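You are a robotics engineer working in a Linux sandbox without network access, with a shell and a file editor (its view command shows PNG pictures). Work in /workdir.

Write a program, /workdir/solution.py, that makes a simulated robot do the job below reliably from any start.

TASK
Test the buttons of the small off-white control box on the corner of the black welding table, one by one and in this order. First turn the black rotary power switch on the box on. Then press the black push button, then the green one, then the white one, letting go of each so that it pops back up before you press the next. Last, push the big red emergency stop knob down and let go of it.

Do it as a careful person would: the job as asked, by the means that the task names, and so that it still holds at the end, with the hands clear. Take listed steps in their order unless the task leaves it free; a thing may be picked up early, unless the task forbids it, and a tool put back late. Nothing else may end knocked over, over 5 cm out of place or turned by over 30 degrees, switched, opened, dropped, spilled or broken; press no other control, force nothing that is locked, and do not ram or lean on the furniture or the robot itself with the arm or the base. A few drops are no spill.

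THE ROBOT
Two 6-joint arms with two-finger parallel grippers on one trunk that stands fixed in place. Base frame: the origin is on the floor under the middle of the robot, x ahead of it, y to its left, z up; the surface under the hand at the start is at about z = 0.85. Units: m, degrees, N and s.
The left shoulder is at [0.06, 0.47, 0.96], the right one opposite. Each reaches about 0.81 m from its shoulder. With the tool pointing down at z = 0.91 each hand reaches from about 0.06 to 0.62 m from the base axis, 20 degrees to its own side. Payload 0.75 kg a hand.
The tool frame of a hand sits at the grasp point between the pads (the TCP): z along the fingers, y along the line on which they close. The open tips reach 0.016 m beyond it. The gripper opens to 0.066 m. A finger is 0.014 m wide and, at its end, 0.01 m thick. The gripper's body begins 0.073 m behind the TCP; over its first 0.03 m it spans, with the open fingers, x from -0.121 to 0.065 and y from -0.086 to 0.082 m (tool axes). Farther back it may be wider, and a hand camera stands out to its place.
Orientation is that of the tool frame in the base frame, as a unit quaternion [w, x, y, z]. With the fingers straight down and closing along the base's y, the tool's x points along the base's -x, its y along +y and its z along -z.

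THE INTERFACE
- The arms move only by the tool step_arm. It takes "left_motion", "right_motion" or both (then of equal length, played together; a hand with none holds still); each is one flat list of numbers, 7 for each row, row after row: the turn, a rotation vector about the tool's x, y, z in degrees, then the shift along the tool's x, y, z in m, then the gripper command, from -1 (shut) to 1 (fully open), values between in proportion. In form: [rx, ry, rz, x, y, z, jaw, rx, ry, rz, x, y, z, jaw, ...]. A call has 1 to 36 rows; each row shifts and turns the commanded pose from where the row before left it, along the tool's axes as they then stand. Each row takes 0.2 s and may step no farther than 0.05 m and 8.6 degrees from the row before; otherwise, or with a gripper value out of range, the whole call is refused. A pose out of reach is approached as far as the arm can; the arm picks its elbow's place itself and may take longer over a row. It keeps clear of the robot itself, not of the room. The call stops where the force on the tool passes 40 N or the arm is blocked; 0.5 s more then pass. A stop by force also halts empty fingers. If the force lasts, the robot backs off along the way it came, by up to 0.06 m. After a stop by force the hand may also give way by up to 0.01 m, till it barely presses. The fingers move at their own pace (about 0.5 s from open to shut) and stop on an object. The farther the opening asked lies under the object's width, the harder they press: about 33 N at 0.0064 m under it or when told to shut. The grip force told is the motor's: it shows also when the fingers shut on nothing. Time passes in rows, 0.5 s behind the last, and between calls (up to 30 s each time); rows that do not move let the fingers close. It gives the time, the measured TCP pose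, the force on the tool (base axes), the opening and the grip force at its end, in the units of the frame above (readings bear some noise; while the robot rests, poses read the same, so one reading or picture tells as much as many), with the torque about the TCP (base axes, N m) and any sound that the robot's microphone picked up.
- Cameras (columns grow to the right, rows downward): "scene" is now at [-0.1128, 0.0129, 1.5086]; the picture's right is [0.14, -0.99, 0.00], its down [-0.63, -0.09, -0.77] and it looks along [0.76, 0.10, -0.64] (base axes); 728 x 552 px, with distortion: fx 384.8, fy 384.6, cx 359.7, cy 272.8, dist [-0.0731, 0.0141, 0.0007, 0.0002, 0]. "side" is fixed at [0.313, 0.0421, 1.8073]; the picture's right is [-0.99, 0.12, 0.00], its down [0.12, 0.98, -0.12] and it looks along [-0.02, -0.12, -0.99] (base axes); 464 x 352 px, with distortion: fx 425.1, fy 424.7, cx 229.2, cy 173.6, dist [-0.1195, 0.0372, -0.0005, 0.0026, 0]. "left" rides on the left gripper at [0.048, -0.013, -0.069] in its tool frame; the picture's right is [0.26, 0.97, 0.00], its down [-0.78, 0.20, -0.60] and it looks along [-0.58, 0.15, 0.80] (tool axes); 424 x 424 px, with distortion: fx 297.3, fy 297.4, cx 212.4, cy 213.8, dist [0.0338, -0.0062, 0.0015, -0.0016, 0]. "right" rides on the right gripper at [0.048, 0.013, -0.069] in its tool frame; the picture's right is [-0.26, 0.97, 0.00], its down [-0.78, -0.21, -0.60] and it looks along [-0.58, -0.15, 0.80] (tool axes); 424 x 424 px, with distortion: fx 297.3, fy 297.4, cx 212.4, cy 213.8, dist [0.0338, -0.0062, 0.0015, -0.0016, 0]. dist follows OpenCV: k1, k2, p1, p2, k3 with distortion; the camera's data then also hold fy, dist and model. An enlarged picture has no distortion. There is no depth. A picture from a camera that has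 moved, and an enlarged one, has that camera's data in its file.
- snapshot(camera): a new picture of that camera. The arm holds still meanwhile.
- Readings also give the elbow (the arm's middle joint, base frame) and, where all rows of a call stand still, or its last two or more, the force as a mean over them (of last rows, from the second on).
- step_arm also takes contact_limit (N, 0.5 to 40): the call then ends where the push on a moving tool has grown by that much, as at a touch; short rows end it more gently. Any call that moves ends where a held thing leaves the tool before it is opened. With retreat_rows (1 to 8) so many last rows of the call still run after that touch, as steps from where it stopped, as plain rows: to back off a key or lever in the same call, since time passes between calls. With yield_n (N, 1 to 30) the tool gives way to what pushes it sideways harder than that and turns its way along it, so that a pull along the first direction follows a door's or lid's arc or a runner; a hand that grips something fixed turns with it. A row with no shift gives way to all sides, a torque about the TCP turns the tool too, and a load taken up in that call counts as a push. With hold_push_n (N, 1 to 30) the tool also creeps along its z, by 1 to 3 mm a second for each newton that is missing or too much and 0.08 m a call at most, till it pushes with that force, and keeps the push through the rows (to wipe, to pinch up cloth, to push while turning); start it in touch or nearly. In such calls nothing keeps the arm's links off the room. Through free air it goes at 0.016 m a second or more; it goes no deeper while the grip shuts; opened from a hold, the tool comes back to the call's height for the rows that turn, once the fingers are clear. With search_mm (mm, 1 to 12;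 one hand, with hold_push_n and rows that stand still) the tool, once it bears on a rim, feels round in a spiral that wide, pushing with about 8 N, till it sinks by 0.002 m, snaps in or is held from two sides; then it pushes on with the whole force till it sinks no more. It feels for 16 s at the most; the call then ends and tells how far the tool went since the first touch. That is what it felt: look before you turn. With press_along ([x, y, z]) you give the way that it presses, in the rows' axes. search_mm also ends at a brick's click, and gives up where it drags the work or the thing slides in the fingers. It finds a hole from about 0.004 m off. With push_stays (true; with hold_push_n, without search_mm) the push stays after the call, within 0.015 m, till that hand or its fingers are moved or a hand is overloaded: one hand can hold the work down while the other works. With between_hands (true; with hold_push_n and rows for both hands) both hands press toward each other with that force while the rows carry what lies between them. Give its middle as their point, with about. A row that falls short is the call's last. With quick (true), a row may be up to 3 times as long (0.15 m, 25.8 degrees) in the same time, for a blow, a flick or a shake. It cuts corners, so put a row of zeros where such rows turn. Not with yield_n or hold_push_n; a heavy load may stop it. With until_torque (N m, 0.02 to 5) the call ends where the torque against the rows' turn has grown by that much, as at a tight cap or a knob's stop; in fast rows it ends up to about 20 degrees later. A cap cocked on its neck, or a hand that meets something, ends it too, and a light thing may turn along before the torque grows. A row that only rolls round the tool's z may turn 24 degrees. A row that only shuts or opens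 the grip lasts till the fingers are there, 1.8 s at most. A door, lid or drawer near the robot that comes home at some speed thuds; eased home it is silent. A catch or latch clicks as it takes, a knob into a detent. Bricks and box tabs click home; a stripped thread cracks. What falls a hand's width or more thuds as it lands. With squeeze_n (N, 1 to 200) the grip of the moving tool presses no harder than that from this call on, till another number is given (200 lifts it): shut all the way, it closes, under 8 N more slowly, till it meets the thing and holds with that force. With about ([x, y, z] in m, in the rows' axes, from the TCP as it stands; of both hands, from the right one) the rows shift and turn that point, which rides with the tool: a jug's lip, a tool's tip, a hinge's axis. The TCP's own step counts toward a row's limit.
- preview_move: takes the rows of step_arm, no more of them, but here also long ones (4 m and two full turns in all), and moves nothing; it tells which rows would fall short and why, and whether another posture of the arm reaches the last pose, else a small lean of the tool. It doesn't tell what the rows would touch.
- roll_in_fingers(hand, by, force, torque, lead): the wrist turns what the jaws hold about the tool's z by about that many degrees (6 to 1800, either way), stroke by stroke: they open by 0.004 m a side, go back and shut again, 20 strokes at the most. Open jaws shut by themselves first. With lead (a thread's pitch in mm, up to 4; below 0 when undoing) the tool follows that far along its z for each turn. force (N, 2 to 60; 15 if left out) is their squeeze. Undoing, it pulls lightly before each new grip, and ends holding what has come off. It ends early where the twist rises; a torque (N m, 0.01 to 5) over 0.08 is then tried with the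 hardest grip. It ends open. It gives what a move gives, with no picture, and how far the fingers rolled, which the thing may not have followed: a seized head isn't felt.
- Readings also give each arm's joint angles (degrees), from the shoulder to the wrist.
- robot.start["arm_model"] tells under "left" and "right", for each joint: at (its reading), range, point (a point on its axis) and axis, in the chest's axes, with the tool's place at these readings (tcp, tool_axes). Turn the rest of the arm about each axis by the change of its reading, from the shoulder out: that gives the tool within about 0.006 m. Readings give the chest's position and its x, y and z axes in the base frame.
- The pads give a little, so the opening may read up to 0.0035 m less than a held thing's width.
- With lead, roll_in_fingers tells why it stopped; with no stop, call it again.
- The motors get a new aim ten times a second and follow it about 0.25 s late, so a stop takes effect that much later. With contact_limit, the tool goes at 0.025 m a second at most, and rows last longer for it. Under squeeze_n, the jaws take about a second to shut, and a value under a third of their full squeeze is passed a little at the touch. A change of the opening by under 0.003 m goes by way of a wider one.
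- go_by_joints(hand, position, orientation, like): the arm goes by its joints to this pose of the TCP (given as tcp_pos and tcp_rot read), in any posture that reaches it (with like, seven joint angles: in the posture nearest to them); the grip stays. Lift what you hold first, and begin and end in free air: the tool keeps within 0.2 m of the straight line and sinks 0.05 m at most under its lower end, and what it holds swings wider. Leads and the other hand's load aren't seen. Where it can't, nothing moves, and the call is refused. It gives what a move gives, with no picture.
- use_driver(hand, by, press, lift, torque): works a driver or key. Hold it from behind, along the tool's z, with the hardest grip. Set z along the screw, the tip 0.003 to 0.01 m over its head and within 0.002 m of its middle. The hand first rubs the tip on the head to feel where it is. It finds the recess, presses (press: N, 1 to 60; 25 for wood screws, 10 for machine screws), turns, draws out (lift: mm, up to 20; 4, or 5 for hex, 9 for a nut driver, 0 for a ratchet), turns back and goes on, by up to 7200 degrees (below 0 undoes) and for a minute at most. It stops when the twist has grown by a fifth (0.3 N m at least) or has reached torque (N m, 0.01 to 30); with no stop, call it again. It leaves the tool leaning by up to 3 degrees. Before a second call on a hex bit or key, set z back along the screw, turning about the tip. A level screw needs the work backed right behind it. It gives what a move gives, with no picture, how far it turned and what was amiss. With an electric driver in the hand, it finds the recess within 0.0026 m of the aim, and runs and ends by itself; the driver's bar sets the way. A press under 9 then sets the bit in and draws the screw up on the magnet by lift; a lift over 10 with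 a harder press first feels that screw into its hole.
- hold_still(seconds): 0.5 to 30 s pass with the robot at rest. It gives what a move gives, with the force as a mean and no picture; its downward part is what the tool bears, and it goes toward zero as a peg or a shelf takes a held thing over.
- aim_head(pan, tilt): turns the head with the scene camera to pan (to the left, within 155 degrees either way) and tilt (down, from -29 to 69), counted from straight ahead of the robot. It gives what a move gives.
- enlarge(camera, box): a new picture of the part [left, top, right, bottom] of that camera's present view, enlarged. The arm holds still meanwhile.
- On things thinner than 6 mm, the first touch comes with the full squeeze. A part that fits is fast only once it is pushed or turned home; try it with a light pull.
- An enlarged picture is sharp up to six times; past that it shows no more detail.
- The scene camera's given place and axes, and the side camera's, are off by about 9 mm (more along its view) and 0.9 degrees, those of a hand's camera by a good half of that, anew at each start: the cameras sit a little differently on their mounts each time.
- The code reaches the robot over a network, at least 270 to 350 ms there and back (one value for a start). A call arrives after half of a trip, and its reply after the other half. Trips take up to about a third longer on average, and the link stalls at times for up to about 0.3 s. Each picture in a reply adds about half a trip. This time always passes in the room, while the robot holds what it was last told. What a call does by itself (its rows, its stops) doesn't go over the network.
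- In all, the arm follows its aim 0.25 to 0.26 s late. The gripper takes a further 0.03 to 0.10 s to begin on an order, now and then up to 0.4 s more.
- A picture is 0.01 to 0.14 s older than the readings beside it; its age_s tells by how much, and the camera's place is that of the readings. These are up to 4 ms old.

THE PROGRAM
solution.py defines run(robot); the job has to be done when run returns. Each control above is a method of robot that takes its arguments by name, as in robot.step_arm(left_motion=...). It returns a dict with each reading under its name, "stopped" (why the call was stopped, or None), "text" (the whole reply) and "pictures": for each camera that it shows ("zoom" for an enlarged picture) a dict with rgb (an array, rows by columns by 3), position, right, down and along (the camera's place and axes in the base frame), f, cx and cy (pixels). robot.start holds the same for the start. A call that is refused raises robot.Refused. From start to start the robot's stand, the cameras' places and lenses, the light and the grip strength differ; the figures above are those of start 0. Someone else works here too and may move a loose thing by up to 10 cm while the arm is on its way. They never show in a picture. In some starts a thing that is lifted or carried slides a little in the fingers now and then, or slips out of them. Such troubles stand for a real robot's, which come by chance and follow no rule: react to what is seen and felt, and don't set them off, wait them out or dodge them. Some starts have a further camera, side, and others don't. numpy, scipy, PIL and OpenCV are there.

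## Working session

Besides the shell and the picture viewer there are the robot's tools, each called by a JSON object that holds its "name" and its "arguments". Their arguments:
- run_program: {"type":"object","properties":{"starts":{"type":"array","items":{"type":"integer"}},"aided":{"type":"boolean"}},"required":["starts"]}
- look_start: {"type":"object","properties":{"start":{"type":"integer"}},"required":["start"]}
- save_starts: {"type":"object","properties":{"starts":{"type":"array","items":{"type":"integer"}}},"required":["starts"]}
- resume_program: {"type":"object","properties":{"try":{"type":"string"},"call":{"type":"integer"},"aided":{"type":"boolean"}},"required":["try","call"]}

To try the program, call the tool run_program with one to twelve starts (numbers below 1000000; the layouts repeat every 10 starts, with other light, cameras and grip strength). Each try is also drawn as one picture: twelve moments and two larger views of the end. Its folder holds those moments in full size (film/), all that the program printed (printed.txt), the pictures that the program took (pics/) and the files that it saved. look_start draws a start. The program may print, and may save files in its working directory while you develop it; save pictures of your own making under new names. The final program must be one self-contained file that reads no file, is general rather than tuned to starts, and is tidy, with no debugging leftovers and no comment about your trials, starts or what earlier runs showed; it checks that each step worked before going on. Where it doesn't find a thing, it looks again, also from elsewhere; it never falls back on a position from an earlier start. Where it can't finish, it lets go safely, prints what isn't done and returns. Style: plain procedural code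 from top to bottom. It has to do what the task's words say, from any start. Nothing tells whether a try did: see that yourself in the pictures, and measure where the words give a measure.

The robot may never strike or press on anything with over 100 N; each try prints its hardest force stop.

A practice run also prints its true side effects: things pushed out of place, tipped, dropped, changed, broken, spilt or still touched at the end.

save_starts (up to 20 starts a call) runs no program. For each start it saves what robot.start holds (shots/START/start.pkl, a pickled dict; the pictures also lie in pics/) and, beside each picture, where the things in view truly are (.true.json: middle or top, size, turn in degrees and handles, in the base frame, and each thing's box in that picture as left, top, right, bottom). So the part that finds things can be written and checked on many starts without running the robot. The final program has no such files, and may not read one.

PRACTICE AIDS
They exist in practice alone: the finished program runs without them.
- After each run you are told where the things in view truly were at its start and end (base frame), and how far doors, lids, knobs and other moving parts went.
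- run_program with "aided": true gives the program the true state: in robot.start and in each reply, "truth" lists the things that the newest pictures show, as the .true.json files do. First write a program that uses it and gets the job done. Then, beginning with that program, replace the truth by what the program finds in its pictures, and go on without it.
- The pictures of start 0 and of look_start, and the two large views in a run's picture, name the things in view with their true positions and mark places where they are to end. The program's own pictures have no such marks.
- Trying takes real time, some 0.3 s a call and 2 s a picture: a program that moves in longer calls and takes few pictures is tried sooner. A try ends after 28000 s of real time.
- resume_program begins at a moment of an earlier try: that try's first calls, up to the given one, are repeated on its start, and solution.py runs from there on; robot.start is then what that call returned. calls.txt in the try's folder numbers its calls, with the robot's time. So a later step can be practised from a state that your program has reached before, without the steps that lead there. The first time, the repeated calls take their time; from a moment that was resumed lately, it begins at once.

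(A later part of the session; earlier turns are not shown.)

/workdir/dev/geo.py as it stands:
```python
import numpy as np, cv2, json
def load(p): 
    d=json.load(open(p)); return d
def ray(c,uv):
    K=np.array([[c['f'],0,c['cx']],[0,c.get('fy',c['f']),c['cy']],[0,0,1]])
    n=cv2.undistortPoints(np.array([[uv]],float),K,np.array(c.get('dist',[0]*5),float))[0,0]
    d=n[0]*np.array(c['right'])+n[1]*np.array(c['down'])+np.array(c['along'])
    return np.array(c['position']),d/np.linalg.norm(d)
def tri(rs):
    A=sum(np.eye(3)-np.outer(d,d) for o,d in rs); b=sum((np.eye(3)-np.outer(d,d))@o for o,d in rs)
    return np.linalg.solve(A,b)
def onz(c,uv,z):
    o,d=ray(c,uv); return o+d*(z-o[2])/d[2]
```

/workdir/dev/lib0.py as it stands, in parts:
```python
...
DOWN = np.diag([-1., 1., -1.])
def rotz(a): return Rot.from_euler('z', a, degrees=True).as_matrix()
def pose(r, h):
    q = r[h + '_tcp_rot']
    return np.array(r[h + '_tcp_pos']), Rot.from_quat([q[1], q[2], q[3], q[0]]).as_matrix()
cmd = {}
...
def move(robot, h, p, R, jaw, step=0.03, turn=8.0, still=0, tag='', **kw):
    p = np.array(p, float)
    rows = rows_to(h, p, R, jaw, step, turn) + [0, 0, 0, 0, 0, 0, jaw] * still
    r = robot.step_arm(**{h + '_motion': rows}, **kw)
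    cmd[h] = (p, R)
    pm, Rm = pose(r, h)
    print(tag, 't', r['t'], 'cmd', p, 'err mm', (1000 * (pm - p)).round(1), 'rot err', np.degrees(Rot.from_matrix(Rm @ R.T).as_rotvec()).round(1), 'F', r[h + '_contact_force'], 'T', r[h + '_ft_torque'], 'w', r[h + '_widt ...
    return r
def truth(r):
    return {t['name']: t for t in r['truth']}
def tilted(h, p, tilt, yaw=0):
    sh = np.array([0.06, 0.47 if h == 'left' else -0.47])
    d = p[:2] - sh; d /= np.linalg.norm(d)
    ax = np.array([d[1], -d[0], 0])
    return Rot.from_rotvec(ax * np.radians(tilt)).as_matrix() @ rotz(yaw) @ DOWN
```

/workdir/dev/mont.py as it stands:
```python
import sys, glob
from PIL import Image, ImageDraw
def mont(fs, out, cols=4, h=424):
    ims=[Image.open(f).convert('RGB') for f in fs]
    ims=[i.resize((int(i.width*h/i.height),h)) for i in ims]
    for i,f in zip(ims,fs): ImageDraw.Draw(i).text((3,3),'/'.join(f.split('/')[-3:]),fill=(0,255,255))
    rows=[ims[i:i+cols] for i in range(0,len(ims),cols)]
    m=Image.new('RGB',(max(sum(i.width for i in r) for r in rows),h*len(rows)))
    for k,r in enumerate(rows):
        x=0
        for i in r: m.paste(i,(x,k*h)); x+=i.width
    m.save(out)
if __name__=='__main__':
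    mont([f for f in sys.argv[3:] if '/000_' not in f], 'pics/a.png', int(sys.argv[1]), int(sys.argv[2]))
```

View /workdir/pics/a.png

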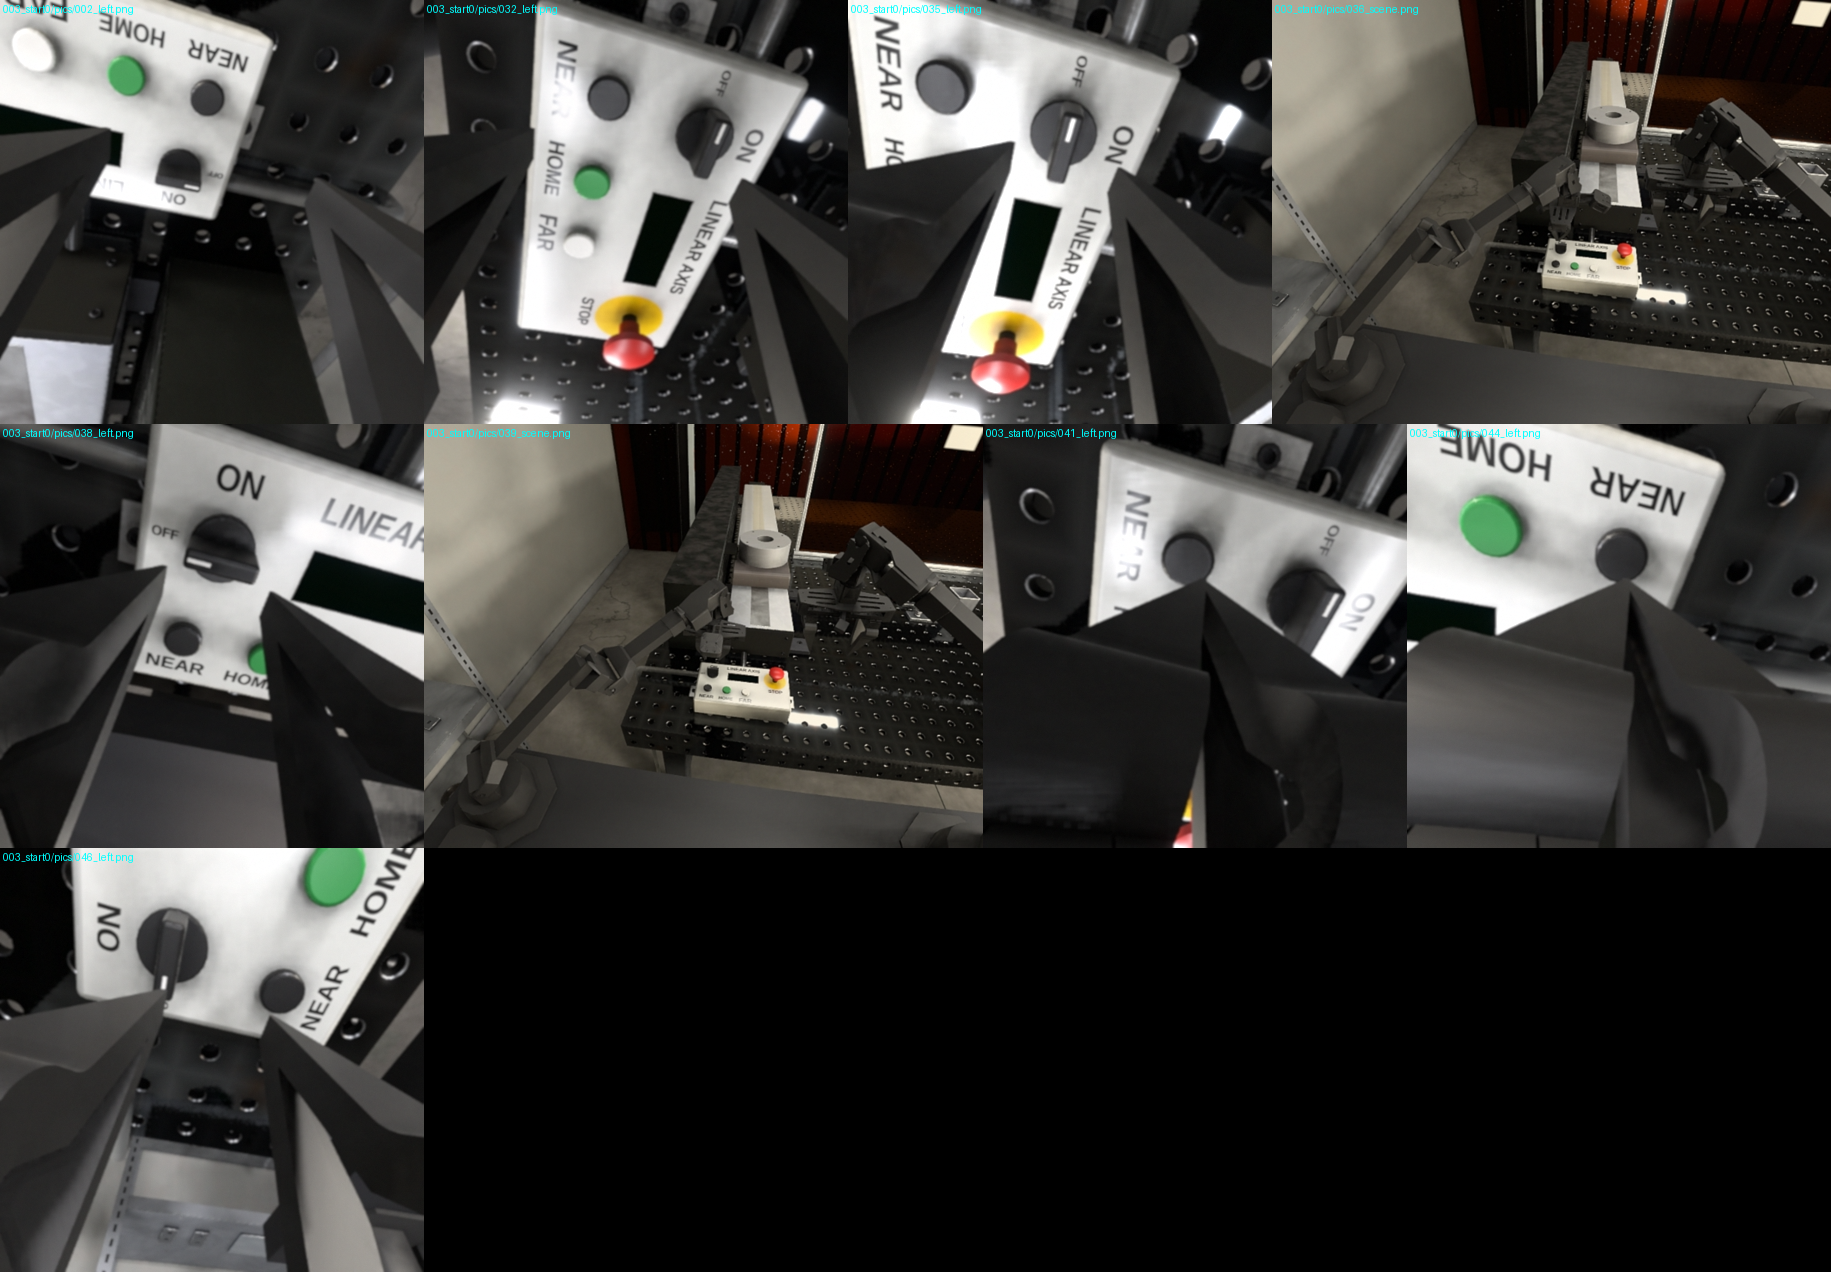

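```bash
cd /workdir; cat > dev/m1.py <<'EOF'
import sys; sys.path.insert(0,'dev')
from geo import *
from scipy.optimize import least_squares
from scipy.spatial.transform import Rotation as Rot
from PIL import Image
np.set_printoptions(precision=4,suppress=True,linewidth=200)
# hand-picked centres in the two enlargements, to rectify the face
def corr(c,uv,P):
    R0=np.array([c['right'],c['down'],c['along']]); p0=np.array(c['position'])
    def f(x):
        R=R0@Rot.from_rotvec(x[:3]).as_matrix(); X=(P-p0-x[3:])@R.T
        return np.r_[(X[:,:2]/X[:,2:]*c['f']+[c['cx'],c['cy']]-uv).ravel(), x[:3]/0.016, x[3:]/0.02]
    s=least_squares(f,np.zeros(6)); print(s.x, s.fun[:-6])
    R=R0@Rot.from_rotvec(s.x[:3]).as_matrix()
    return dict(c,right=R[0],down=R[1],along=R[2],position=p0+s.x[3:])
c=load('runs/002_start0/pics/001_zoom.json')
P=np.array([[.385,.062,.914],[.385,.012,.914],[.385,-.038,.914],[.44,-.117,.906]])
c=corr(c,np.array([[145.5,272],[261,285.5],[379,299.5],[559,238]]),P)
im=np.array(Image.open('runs/002_start0/pics/001_zoom.png').convert('RGB'))
ys,xs=np.meshgrid(np.arange(0.06,-0.24,-0.0002),np.arange(0.07,-0.13,-0.0002))
W=np.stack([xs+.44,ys+.055,0*xs+.906],-1)
X=(W-c['position'])@np.array([c['right'],c['down'],c['along']]).T
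out=cv2.remap(im,(X[...,0]/X[...,2]*c['f']+c['cx']).astype('f'),(X[...,1]/X[...,2]*c['f']+c['cy']).astype('f'),cv2.INTER_CUBIC)
for k in range(0,1500,50): cv2.line(out,(k,0),(k,12),(0,255,255)); cv2.putText(out,str(60-k//5),(k,24),0,0.35,(0,255,255))
for k in range(0,1000,50): cv2.line(out,(0,k),(12,k),(0,255,255)); cv2.putText(out,str(70-k//5),(14,k+4),0,0.35,(0,255,255))
Image.fromarray(out).save('pics/a.png')
EOF
python3 dev/m1.py
```

```text
[ 0.0075  0.0089 -0.0128 -0.0127 -0.0023  0.0066] [-0.1799 -0.3049  0.3072  0.2556 -0.0513  0.5167 -0.0797 -0.4901]
```

View /workdir/pics/a.png

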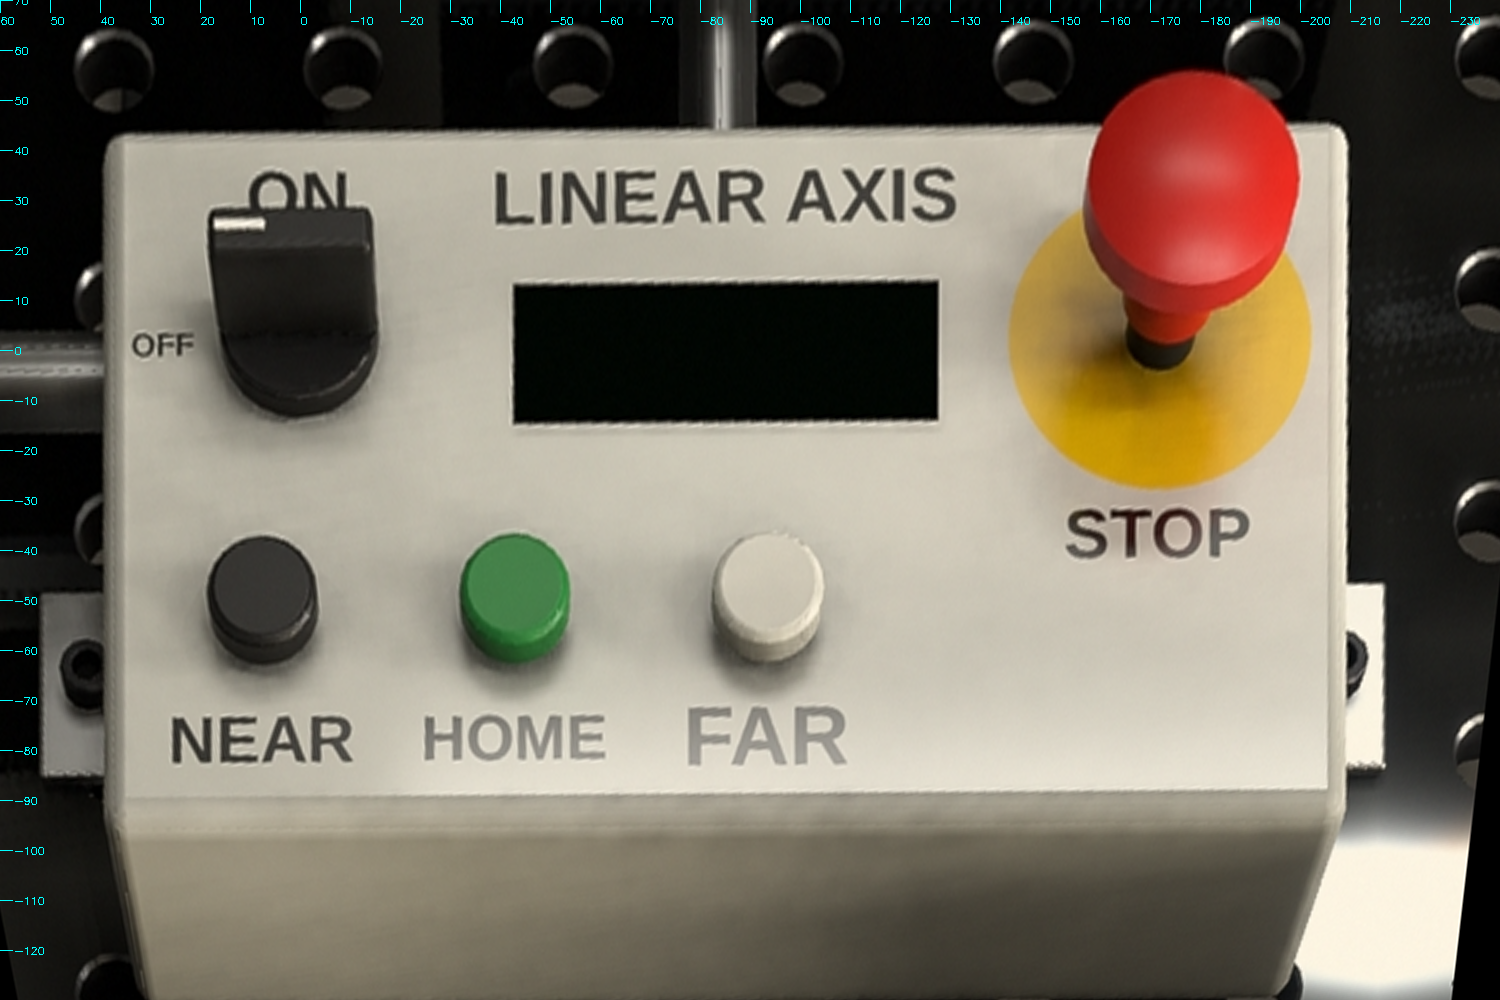

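```bash
cd /workdir; cat > dev/e2.py <<'EOF'
LOG = []
def shot(robot, h, r, box=None):
    s = robot.snapshot(camera=h) if box is None else robot.enlarge(camera=h, box=box)
    pic = s['pictures'][h if box is None else 'zoom']
    LOG.append(dict(hand=h, pic=pic, r={k: v for k, v in r.items() if k != 'pictures'}, zoom=box, truth=s['truth']))
def run(robot):
    s = robot.start
    for h in ('left', 'right'): cmd[h] = pose(s, h)
    T = truth(s)
    sw = np.array(T['axis power switch']['centre']); sw[2] = 0.906
    h = 'left'
    home = cmd[h]
    r = move(robot, h, sw + [-0.04, 0, 0.12], rotz(-90) @ DOWN, 1, tag='b'); shot(robot, h, r)
    r = move(robot, h, sw + [-0.045, -0.02, 0.09], rotz(-90) @ DOWN, 1, still=2, tag='b'); shot(robot, h, r)
    for j in (0.4, 0, -0.5, -1):
        r = move(robot, h, sw + [-0.035, -0.02, 0.075], rotz(-90) @ DOWN, j, still=3, tag='b'); shot(robot, h, r)
        shot(robot, h, r, [120, 60, 330, 270])
    r = move(robot, h, sw + [0, 0, 0.07], rotz(-90) @ DOWN, 0, still=3, tag='c'); shot(robot, h, r)
    r = move(robot, h, sw + [0, 0, 0.07], rotz(-180) @ DOWN, 0, still=3, tag='c'); shot(robot, h, r)
    r = move(robot, h, sw + [-0.055, -0.043, 0.07], rotz(-90) @ DOWN, -1, still=3, tag='c'); shot(robot, h, r)
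    r = move(robot, h, sw + [-0.055, -0.043, 0.07], rotz(0) @ DOWN, -1, still=3, tag='c'); shot(robot, h, r)
    r = move(robot, h, sw + [-0.1, 0.05, 0.2], DOWN, 1, tag='c')
    r = move(robot, h, np.array([0.28, 0.35, 1.15]), DOWN, 1, tag='c')
    h = 'right'
    p = sw + [-0.04, -0.16, 0.13]
    r = move(robot, h, p, tilted(h, p, 15, 90), 1, still=2, tag='b'); shot(robot, h, r)
    p = sw + [-0.045, -0.13, 0.085]
    for j in (0.4, 0, -0.5, -1):
        r = move(robot, h, p, tilted(h, p, 15, 90), j, still=3, tag='b'); shot(robot, h, r)
        shot(robot, h, r, [94, 60, 304, 270])
    p = sw + [0, -0.172, 0.09]
    r = move(robot, h, p, tilted(h, p, 15, 90), -1, still=2, tag='b'); shot(robot, h, r)
    r = move(robot, h, p, tilted(h, p, 15, -90), -1, still=2, tag='b'); shot(robot, h, r)
    r = robot.snapshot(camera='scene')
    pickle.dump(LOG, open('log.pkl', 'wb'))
EOF
cat dev/lib0.py dev/e2.py > solution.py
```

```text
(no output)
```

{"name": "run_program", "arguments": {"starts": [0,1,2,3], "aided": true}}

```text
start 0: the program ran to its end; ended at 63 s after 45 calls; force stops 0; side effects: none; picture: runs/004_start0/film.png
truly, at the start (base frame, m): axis power switch middle [0.44, 0.055, 0.915], turned to 0.0 degrees (shut 0.0, open 90.0); axis near button middle [0.385, 0.062, 0.91], slid to -0.0 (shut 0.0, open 0.004); axis home button middle [0.385, 0.012, 0.91], slid to -0.0 (shut 0.0, open 0.004); axis far button middle [0.385, -0.038, 0.91], slid to -0.0 (shut 0.0, open 0.004); emergency stop knob middle [0.44, -0.117, 0.932], slid to 0.0 (shut 0.0, open 0.007)
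truly, at the end (base frame, m): axis power switch middle [0.44, 0.055, 0.915], turned to 0.0 degrees (shut 0.0, open 90.0); axis near button middle [0.385, 0.062, 0.91], slid to -0.0 (shut 0.0, open 0.004); axis home button middle [0.385, 0.012, 0.91], slid to -0.0 (shut 0.0, open 0.004); axis far button middle [0.385, -0.038, 0.91], slid to -0.0 (shut 0.0, open 0.004); emergency stop knob middle [0.44, -0.117, 0.932], slid to 0.0 (shut 0.0, open 0.007)
truly, parts that move: axis power switch turns from 0 (shut) to 90 (open) degrees: 0 at the start, 0 to 0 on the way, 0 at the end; axis near button slides from 0 (shut) to 4 (open) mm: -0 at the start, -0 to -0 on the way, -0 at the end; axis home button slides from 0 (shut) to 4 (open) mm: -0 at the start, -0 to -0 on the way, -0 at the end; axis far button slides from 0 (shut) to 4 (open) mm: -0 at the start, -0 to -0 on the way, -0 at the end; emergency stop knob slides from 0 (shut) to 7 (open) mm: 0 at the start, 0 to 0 on the way, 0 at the end
.02] w 0.0657 stop None []
b t 7.5 cmd [0.405 0.035 0.981] err mm [-1.7  1.   6.6] rot err [-0.4 -0.2 -0. ] F [1.8, -3.3, 5.9] T [0.36, 0.16, 0.04] w 0.0462 stop None []
b t 10.4 cmd [0.405 0.035 0.981] err mm [-1.4  1.3  2.6] rot err [ 0.  0. -0.] F [-14.8, 18.6, -5.8] T [-0.2, 0.0, -0.01] w 0.0331 stop None []
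b t 13.3 cmd [0.405 0.035 0.981] err mm [-1.2  1.2  2.6] rot err [ 0.  0. -0.] F [-8.0, 11.0, -2.9] T [0.11, 0.08, 0.02] w 0.0155 stop None []
b t 16.2 cmd [0.405 0.035 0.981] err mm [-0.9  1.2 -0.3] rot err [ 0.1  0.1 -0. ] F [6.2, -9.7, 6.1] T [0.34, 0.2, 0.02] w 0.0 stop None []
c t 19.1 cmd [0.44  0.055 0.976] err mm [-0.9  1.7  3. ] rot err [-0.   0.2  0.1] F [-16.5, 16.3, -5.8] T [-0.15, -0.25, 0.08] w 0.0329 stop None []
c t 23.4 cmd [0.44  0.055 0.976] err mm [ 0.5  0.2 -5.7] rot err [0.5 0.6 0.3] F [10.8, -11.6, 3.7] T [0.32, 0.21, 0.05] w 0.0329 stop None []
c t 27.8 cmd [0.385 0.012 0.976] err mm [  1.    0.9 -14. ] rot err [ 1.3  0.8 -0. ] F [-1.7, 4.7, -7.1] T [-0.24, -0.1, -0.05] w 0.0001 stop None []
c t 32.1 cmd [0.385 0.012 0.976] err mm [  1.    0.2 -10.7] rot err [ 1.   0.7 -0.2] F [12.6, -19.6, 5.7] T [0.3, 0.2, -0.06] w 0.0001 stop None []
c t 34.7 cmd [0.34  0.105 1.106] err mm [ 2.7 -4.8 -8.9] rot err [ 0.6  0.5 -0.1] F [13.2, -16.9, 7.6] T [-0.26, -0.28, 0.09] w 0.0661 stop None []
c t 37.4 cmd [0.28 0.35 1.15] err mm [ 3.3 -2.1  0.8] rot err [-0.5  0.2  0.1] F [8.1, -5.7, 6.7] T [-0.13, -0.39, 0.05] w 0.0661 stop None []
b t 41.0 cmd [ 0.4   -0.105  1.036] err mm [-0.1  0.3  6.8] rot err [ 0.2 -0.4 -0.1] F [1.1, 2.6, 5.7] T [-0.32, 0.17, -0.04] w 0.066 stop None []
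b t 43.5 cmd [ 0.395 -0.075  0.991] err mm [ 1.3 -0.5  5.6] rot err [ 0.3 -0.2  0.1] F [2.6, 1.3, 5.4] T [-0.29, 0.2, 0.0] w 0.0462 stop None []
b t 46.3 cmd [ 0.395 -0.075  0.991] err mm [ 0.7 -0.3  4.7] rot err [ 0.1 -0.2  0.1] F [-1.7, -0.9, 3.3] T [-0.23, 0.28, 0.03] w 0.033 stop None []
b t 49.3 cmd [ 0.395 -0.075  0.991] err mm [ 0.4 -0.4  3.8] rot err [ 0.  -0.1  0.1] F [-0.3, -1.6, 3.0] T [-0.13, 0.2, 0.02] w 0.0161 stop None []
b t 52.1 cmd [ 0.395 -0.075  0.991] err mm [0.5 0.1 3.5] rot err [ 0.  -0.1  0.1] F [-3.4, -4.9, 0.8] T [-0.01, -0.02, 0.01] w 0.0 stop None []
b t 55.1 cmd [ 0.44  -0.117  0.996] err mm [-3.4  1.2 -0.9] rot err [-0.1  0.4 -0.1] F [-11.0, -9.4, -5.7] T [0.33, -0.16, -0.03] w 0.0 stop None []
b t 61.5 cmd [ 0.44  -0.117  0.996] err mm [-0.4  0.9  1.3] rot err [0.1 0.2 0. ] F [1.2, 1.6, 4.0] T [-0.23, 0.31, 0.03] w 0.0 stop None []

start 1: the program ran to its end; ended at 60 s after 45 calls; force stops 0; side effects: none; picture: runs/004_start1/film.png
truly, at the start (base frame, m): axis power switch middle [0.49, 0.105, 0.915], turned to 0.0 degrees (shut 0.0, open 90.0); axis near button middle [0.435, 0.112, 0.91], slid to -0.0 (shut 0.0, open 0.004); axis home button middle [0.435, 0.062, 0.91], slid to -0.0 (shut 0.0, open 0.004); axis far button middle [0.435, 0.012, 0.91], slid to -0.0 (shut 0.0, open 0.004); emergency stop knob middle [0.49, -0.066, 0.932], slid to 0.0 (shut 0.0, open 0.007)
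truly, at the end (base frame, m): axis power switch middle [0.49, 0.105, 0.915], turned to 0.0 degrees (shut 0.0, open 90.0); axis near button middle [0.435, 0.112, 0.91], slid to -0.0 (shut 0.0, open 0.004); axis home button middle [0.435, 0.062, 0.91], slid to -0.0 (shut 0.0, open 0.004); axis far button middle [0.435, 0.012, 0.91], slid to -0.0 (shut 0.0, open 0.004); emergency stop knob middle [0.49, -0.066, 0.932], slid to 0.0 (shut 0.0, open 0.007)
truly, parts that move: axis power switch turns from 0 (shut) to 90 (open) degrees: 0 at the start, 0 to 0 on the way, 0 at the end; axis near button slides from 0 (shut) to 4 (open) mm: -0 at the start, -0 to -0 on the way, -0 at the end; axis home button slides from 0 (shut) to 4 (open) mm: -0 at the start, -0 to -0 on the way, -0 at the end; axis far button slides from 0 (shut) to 4 (open) mm: -0 at the start, -0 to -0 on the way, -0 at the end; emergency stop knob slides from 0 (shut) to 7 (open) mm: 0 at the start, 0 to 0 on the way, 0 at the end
0.981] err mm [-2.5 -0.4  3. ] rot err [-0.   0.2  0.2] F [-16.5, 15.0, -4.6] T [0.34, 0.27, 0.05] w 0.0463 stop None []
b t 10.1 cmd [0.455 0.085 0.981] err mm [-1.  -1.   2.6] rot err [-0.2 -0.1  0.2] F [1.6, -2.2, 4.5] T [0.32, 0.21, 0.1] w 0.033 stop None []
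b t 12.8 cmd [0.455 0.085 0.981] err mm [-0.8 -0.9  2.2] rot err [-0.2 -0.1  0.2] F [-19.3, 19.4, -7.6] T [-0.25, -0.33, 0.0] w 0.0173 stop None []
b t 15.5 cmd [0.455 0.085 0.981] err mm [-0.9 -0.7  2.1] rot err [-0.2 -0.   0.2] F [-20.8, 19.8, -8.3] T [-0.24, -0.29, 0.0] w 0.0003 stop None []
c t 18.2 cmd [0.49  0.105 0.976] err mm [-0.4 -0.5 -3.3] rot err [ 0.2  0.6 -0. ] F [9.4, -7.6, 5.0] T [0.32, 0.22, 0.08] w 0.0332 stop None []
c t 22.4 cmd [0.49  0.105 0.976] err mm [ 0.  -0.9  1.9] rot err [-0.2  0.3  0.1] F [1.3, -1.0, 3.7] T [0.18, 0.36, -0.01] w 0.0332 stop None []
c t 26.7 cmd [0.435 0.062 0.976] err mm [  1.7   0.3 -18.6] rot err [ 1.4  1.5 -0. ] F [0.5, -0.3, -6.2] T [-0.15, -0.27, -0.02] w 0.0001 stop None []
c t 30.9 cmd [0.435 0.062 0.976] err mm [  0.5  -0.3 -14.8] rot err [ 1.1  1.4 -0.1] F [9.4, -10.4, -0.2] T [0.24, 0.05, -0.01] w 0.0001 stop None []
c t 33.4 cmd [0.39  0.155 1.106] err mm [  5.1  -5.4 -12.3] rot err [ 0.6  0.8 -0.1] F [18.4, -17.9, 9.1] T [-0.28, -0.23, 0.04] w 0.0658 stop None []
c t 35.8 cmd [0.28 0.35 1.15] err mm [ 5.1 -0.4 -1.7] rot err [-0.2  0.1 -0.1] F [10.1, -5.9, 7.7] T [-0.11, -0.38, 0.06] w 0.0658 stop None []
b t 40.2 cmd [ 0.45  -0.055  1.036] err mm [ 1.1 -1.6 -3.7] rot err [-0.7  0.  -0.1] F [-19.8, -21.1, -10.9] T [0.23, -0.15, -0.04] w 0.066 stop None []
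b t 42.4 cmd [ 0.445 -0.025  0.991] err mm [ 2.2 -1.4 -3.2] rot err [-1.   0.   0.2] F [-0.2, -0.9, 3.8] T [-0.33, 0.3, -0.02] w 0.0461 stop None []
b t 44.9 cmd [ 0.445 -0.025  0.991] err mm [ 2.1 -1.1 -3.5] rot err [-0.9  0.1  0.2] F [-9.7, -11.6, -3.0] T [0.03, -0.15, -0.04] w 0.0332 stop None []
b t 47.4 cmd [ 0.445 -0.025  0.991] err mm [ 1.8 -0.6 -3.5] rot err [-0.9  0.1  0.2] F [-10.0, -13.8, -3.2] T [0.08, -0.13, 0.01] w 0.0169 stop None []
b t 50.1 cmd [ 0.445 -0.025  0.991] err mm [ 2.2 -0.3 -4.6] rot err [-0.9 -0.   0.2] F [10.4, 10.4, 7.4] T [-0.28, 0.28, 0.05] w 0.0002 stop None []
b t 52.8 cmd [ 0.49  -0.067  0.996] err mm [-1.5  1.7 -6. ] rot err [-0.7  0.4  0.1] F [-22.3, -19.8, -10.5] T [0.28, -0.29, -0.02] w 0.0002 stop None []
b t 59.0 cmd [ 0.49  -0.067  0.996] err mm [-0.2  0.8 -3.1] rot err [-0.8  0.1  0.3] F [4.2, 4.4, 4.6] T [-0.23, 0.15, 0.02] w 0.0002 stop None []

start 2: the program ran to its end; ended at 60 s after 45 calls; force stops 0; side effects: none; picture: runs/004_start2/film.png
truly, at the start (base frame, m): axis power switch middle [0.44, 0.105, 0.915], turned to 0.0 degrees (shut 0.0, open 90.0); axis near button middle [0.385, 0.112, 0.91], slid to -0.0 (shut 0.0, open 0.004); axis home button middle [0.385, 0.062, 0.91], slid to -0.0 (shut 0.0, open 0.004); axis far button middle [0.385, 0.012, 0.91], slid to -0.0 (shut 0.0, open 0.004); emergency stop knob middle [0.44, -0.066, 0.932], slid to 0.0 (shut 0.0, open 0.007)
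truly, at the end (base frame, m): axis power switch middle [0.44, 0.105, 0.915], turned to 0.0 degrees (shut 0.0, open 90.0); axis near button middle [0.385, 0.112, 0.91], slid to -0.0 (shut 0.0, open 0.004); axis home button middle [0.385, 0.062, 0.91], slid to -0.0 (shut 0.0, open 0.004); axis far button middle [0.385, 0.012, 0.91], slid to -0.0 (shut 0.0, open 0.004); emergency stop knob middle [0.44, -0.066, 0.932], slid to 0.0 (shut 0.0, open 0.007)
truly, parts that move: axis power switch turns from 0 (shut) to 90 (open) degrees: 0 at the start, 0 to 0 on the way, 0 at the end; axis near button slides from 0 (shut) to 4 (open) mm: -0 at the start, -0 to -0 on the way, -0 at the end; axis home button slides from 0 (shut) to 4 (open) mm: -0 at the start, -0 to -0 on the way, -0 at the end; axis far button slides from 0 (shut) to 4 (open) mm: -0 at the start, -0 to -0 on the way, -0 at the end; emergency stop knob slides from 0 (shut) to 7 (open) mm: 0 at the start, 0 to 0 on the way, 0 at the end
7.2 cmd [0.405 0.085 0.981] err mm [-0.6  0.1  7.1] rot err [-0.6 -0.5 -0.2] F [2.0, -3.6, 7.0] T [0.25, 0.32, 0.04] w 0.0459 stop None []
b t 10.1 cmd [0.405 0.085 0.981] err mm [-0.2  0.7  3.8] rot err [-0.2 -0.1 -0.2] F [-15.0, 15.3, -5.4] T [-0.21, -0.34, 0.04] w 0.0328 stop None []
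b t 12.6 cmd [0.405 0.085 0.981] err mm [0.  0.8 3.7] rot err [-0.2 -0.1 -0.2] F [-4.1, 3.8, -0.8] T [-0.17, -0.03, 0.02] w 0.0172 stop None []
b t 15.3 cmd [0.405 0.085 0.981] err mm [0.  1.  3.5] rot err [-0.2 -0.  -0.2] F [-9.1, 9.6, -4.2] T [-0.36, -0.19, 0.01] w 0.0003 stop None []
c t 18.0 cmd [0.44  0.105 0.976] err mm [-0.4 -0.2  2.5] rot err [-0.   0.2 -0.2] F [-15.6, 15.5, -4.7] T [-0.17, -0.12, 0.07] w 0.0331 stop None []
c t 22.2 cmd [0.44  0.105 0.976] err mm [-0.1 -0.5 -0.1] rot err [-0.   0.2  0.1] F [8.7, -8.6, 5.7] T [0.34, 0.18, 0.05] w 0.0331 stop None []
c t 26.4 cmd [0.385 0.062 0.976] err mm [  1.8   0.8 -14.6] rot err [ 1.4  1.1 -0.2] F [8.0, -9.2, -2.0] T [-0.12, -0.17, -0.03] w 0.0001 stop None []
c t 30.7 cmd [0.385 0.062 0.976] err mm [  0.9   0.7 -13.9] rot err [ 1.4  1.  -0.3] F [2.4, -2.9, -4.3] T [-0.17, -0.16, -0.05] w 0.0001 stop None []
c t 33.1 cmd [0.34  0.155 1.106] err mm [ 2.  -5.3 -8.9] rot err [ 0.5  0.6 -0.2] F [9.6, -12.6, 4.1] T [-0.2, -0.27, 0.07] w 0.0658 stop None []
c t 35.4 cmd [0.28 0.35 1.15] err mm [ 3.1 -0.5  1.7] rot err [-0.3  0.   0.1] F [9.3, -5.5, 7.9] T [-0.15, -0.37, 0.08] w 0.0658 stop None []
b t 39.5 cmd [ 0.4   -0.055  1.036] err mm [ 1.5 -0.3 -2.9] rot err [-0.8  0.  -0.5] F [-13.7, -17.0, -7.6] T [0.19, -0.29, -0.02] w 0.0659 stop None []
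b t 41.8 cmd [ 0.395 -0.025  0.991] err mm [ 2.  -0.7  1.1] rot err [-0.6 -0.4  0.2] F [0.3, -1.5, 5.1] T [-0.21, 0.3, 0.01] w 0.0463 stop None []
b t 44.5 cmd [ 0.395 -0.025  0.991] err mm [ 1.9 -0.5 -0.5] rot err [-0.8 -0.4  0.1] F [1.8, 1.8, 5.6] T [-0.19, 0.26, 0.05] w 0.033 stop None []
b t 47.2 cmd [ 0.395 -0.025  0.991] err mm [ 1.6 -0.4 -1.3] rot err [-0.9 -0.5  0.1] F [-3.0, -5.2, 0.1] T [0.17, 0.04, 0.06] w 0.0173 stop None []
b t 49.8 cmd [ 0.395 -0.025  0.991] err mm [ 1.4 -0.3 -3.4] rot err [-0.8 -0.4  0.1] F [0.8, 1.3, 4.1] T [-0.26, 0.04, 0.01] w 0.0001 stop None []
b t 52.5 cmd [ 0.44  -0.067  0.996] err mm [ 2.2 -0.9 -9.5] rot err [-1.3  0.5  0.1] F [-2.5, -3.5, -3.4] T [0.27, -0.13, 0.03] w 0.0001 stop None []
b t 58.8 cmd [ 0.44  -0.067  0.996] err mm [ 0.6 -0.1 -9.6] rot err [-1.4  0.5  0.3] F [-3.9, -2.4, -2.2] T [0.0, -0.14, 0.03] w 0.0001 stop None []

start 3: the program ran to its end; ended at 62 s after 45 calls; force stops 0; side effects: none; picture: runs/004_start3/film.png
truly, at the start (base frame, m): axis power switch middle [0.44, 0.055, 0.915], turned to 0.0 degrees (shut 0.0, open 90.0); axis near button middle [0.385, 0.062, 0.91], slid to -0.0 (shut 0.0, open 0.004); axis home button middle [0.385, 0.012, 0.91], slid to -0.0 (shut 0.0, open 0.004); axis far button middle [0.385, -0.038, 0.91], slid to -0.0 (shut 0.0, open 0.004); emergency stop knob middle [0.44, -0.117, 0.932], slid to 0.0 (shut 0.0, open 0.007)
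truly, at the end (base frame, m): axis power switch middle [0.44, 0.055, 0.915], turned to 0.0 degrees (shut 0.0, open 90.0); axis near button middle [0.385, 0.062, 0.91], slid to -0.0 (shut 0.0, open 0.004); axis home button middle [0.385, 0.012, 0.91], slid to -0.0 (shut 0.0, open 0.004); axis far button middle [0.385, -0.038, 0.91], slid to -0.0 (shut 0.0, open 0.004); emergency stop knob middle [0.44, -0.117, 0.932], slid to 0.0 (shut 0.0, open 0.007)
truly, parts that move: axis power switch turns from 0 (shut) to 90 (open) degrees: 0 at the start, 0 to 0 on the way, 0 at the end; axis near button slides from 0 (shut) to 4 (open) mm: -0 at the start, -0 to -0 on the way, -0 at the end; axis home button slides from 0 (shut) to 4 (open) mm: -0 at the start, -0 to -0 on the way, -0 at the end; axis far button slides from 0 (shut) to 4 (open) mm: -0 at the start, -0 to -0 on the way, -0 at the end; emergency stop knob slides from 0 (shut) to 7 (open) mm: 0 at the start, 0 to 0 on the way, 0 at the end
p None []
b t 7.5 cmd [0.405 0.035 0.981] err mm [-1.  -0.3  4.8] rot err [-0.1  0.1 -0.2] F [-18.3, 21.5, -7.8] T [-0.19, -0.02, 0.03] w 0.046 stop None []
b t 10.4 cmd [0.405 0.035 0.981] err mm [ 0.  -0.5  3.5] rot err [-0.1  0.2 -0.2] F [4.0, -6.4, 6.4] T [0.34, 0.19, 0.06] w 0.033 stop None []
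b t 13.2 cmd [0.405 0.035 0.981] err mm [ 0.1 -0.1 -4.1] rot err [ 0.4  0.4 -0. ] F [-1.9, 1.1, -2.5] T [-0.03, -0.09, 0.04] w 0.016 stop None []
b t 16.0 cmd [0.405 0.035 0.981] err mm [ 0.3 -0.1 -3.9] rot err [ 0.4  0.4 -0. ] F [0.8, -1.5, 0.4] T [0.05, -0.07, 0.05] w 0.0003 stop None []
c t 18.8 cmd [0.44  0.055 0.976] err mm [-0.4 -0.7  4.4] rot err [-0.4 -0.1 -0. ] F [-17.1, 17.3, -5.5] T [-0.26, -0.36, 0.06] w 0.0329 stop None []
c t 23.2 cmd [0.44  0.055 0.976] err mm [ -0.3  -0.4 -13.3] rot err [0.9 1.1 0.2] F [0.7, 0.1, -3.7] T [-0.14, -0.27, 0.06] w 0.0329 stop None []
c t 27.5 cmd [0.385 0.012 0.976] err mm [  1.9   1.1 -12.2] rot err [ 0.9  0.9 -0. ] F [-4.2, 8.2, -7.2] T [-0.37, -0.29, -0.02] w 0.0001 stop None []
c t 31.8 cmd [0.385 0.012 0.976] err mm [ 1.3 -0.3 -9.3] rot err [ 0.9  0.7 -0.3] F [-5.9, 9.5, -5.7] T [-0.41, -0.14, -0.06] w 0.0001 stop None []
c t 34.4 cmd [0.34  0.105 1.106] err mm [  3.   -5.9 -12.2] rot err [ 1.1  0.8 -0.1] F [10.7, -15.0, 6.1] T [-0.39, -0.16, -0.01] w 0.066 stop None []
c t 37.1 cmd [0.28 0.35 1.15] err mm [ 1.9 -2.3 -0.5] rot err [-0.2  0.2  0. ] F [9.6, -5.9, 6.1] T [-0.15, -0.44, 0.05] w 0.066 stop None []
b t 40.7 cmd [ 0.4   -0.105  1.036] err mm [-2.  -0.7  6.9] rot err [ 0.6 -0.4  0.1] F [0.9, 1.3, 7.1] T [-0.34, 0.18, -0.04] w 0.0659 stop None []
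b t 43.1 cmd [ 0.395 -0.075  0.991] err mm [-1.2 -0.6  6.1] rot err [ 0.5 -0.4 -0.1] F [2.4, 2.3, 6.8] T [-0.24, 0.27, 0.02] w 0.046 stop None []
b t 45.8 cmd [ 0.395 -0.075  0.991] err mm [-1.4 -0.2  4.3] rot err [ 0.5 -0.4 -0.1] F [3.0, 2.9, 6.5] T [-0.22, 0.23, 0.0] w 0.033 stop None []
b t 48.7 cmd [ 0.395 -0.075  0.991] err mm [-1.5 -0.4  3.4] rot err [ 0.3 -0.4 -0.1] F [-3.2, -3.8, 1.5] T [0.01, 0.11, -0.01] w 0.017 stop None []
b t 51.5 cmd [ 0.395 -0.075  0.991] err mm [-1.5 -0.4  2.9] rot err [ 0.3 -0.4 -0.1] F [-4.3, -4.0, 1.2] T [0.06, 0.03, 0.01] w 0.0 stop None []
b t 54.4 cmd [ 0.44  -0.117  0.996] err mm [-2.6 -2.2 -1.2] rot err [0.3 0.2 0. ] F [-13.4, -11.1, -6.1] T [0.14, -0.25, -0.01] w 0.0 stop None []
b t 60.7 cmd [ 0.44  -0.117  0.996] err mm [ 0.1 -0.4  1.7] rot err [0.1 0.  0. ] F [-2.0, -2.7, 1.5] T [-0.19, 0.34, 0.03] w 0.0 stop None []
```

```bash
cd /workdir; ls runs/004_start1; python3 dev/mont.py 6 330 runs/004_start1/pics/*.png
```

```text
calls.txt
film
film.png
log.pkl
pics
printed.txt
solution.py
```

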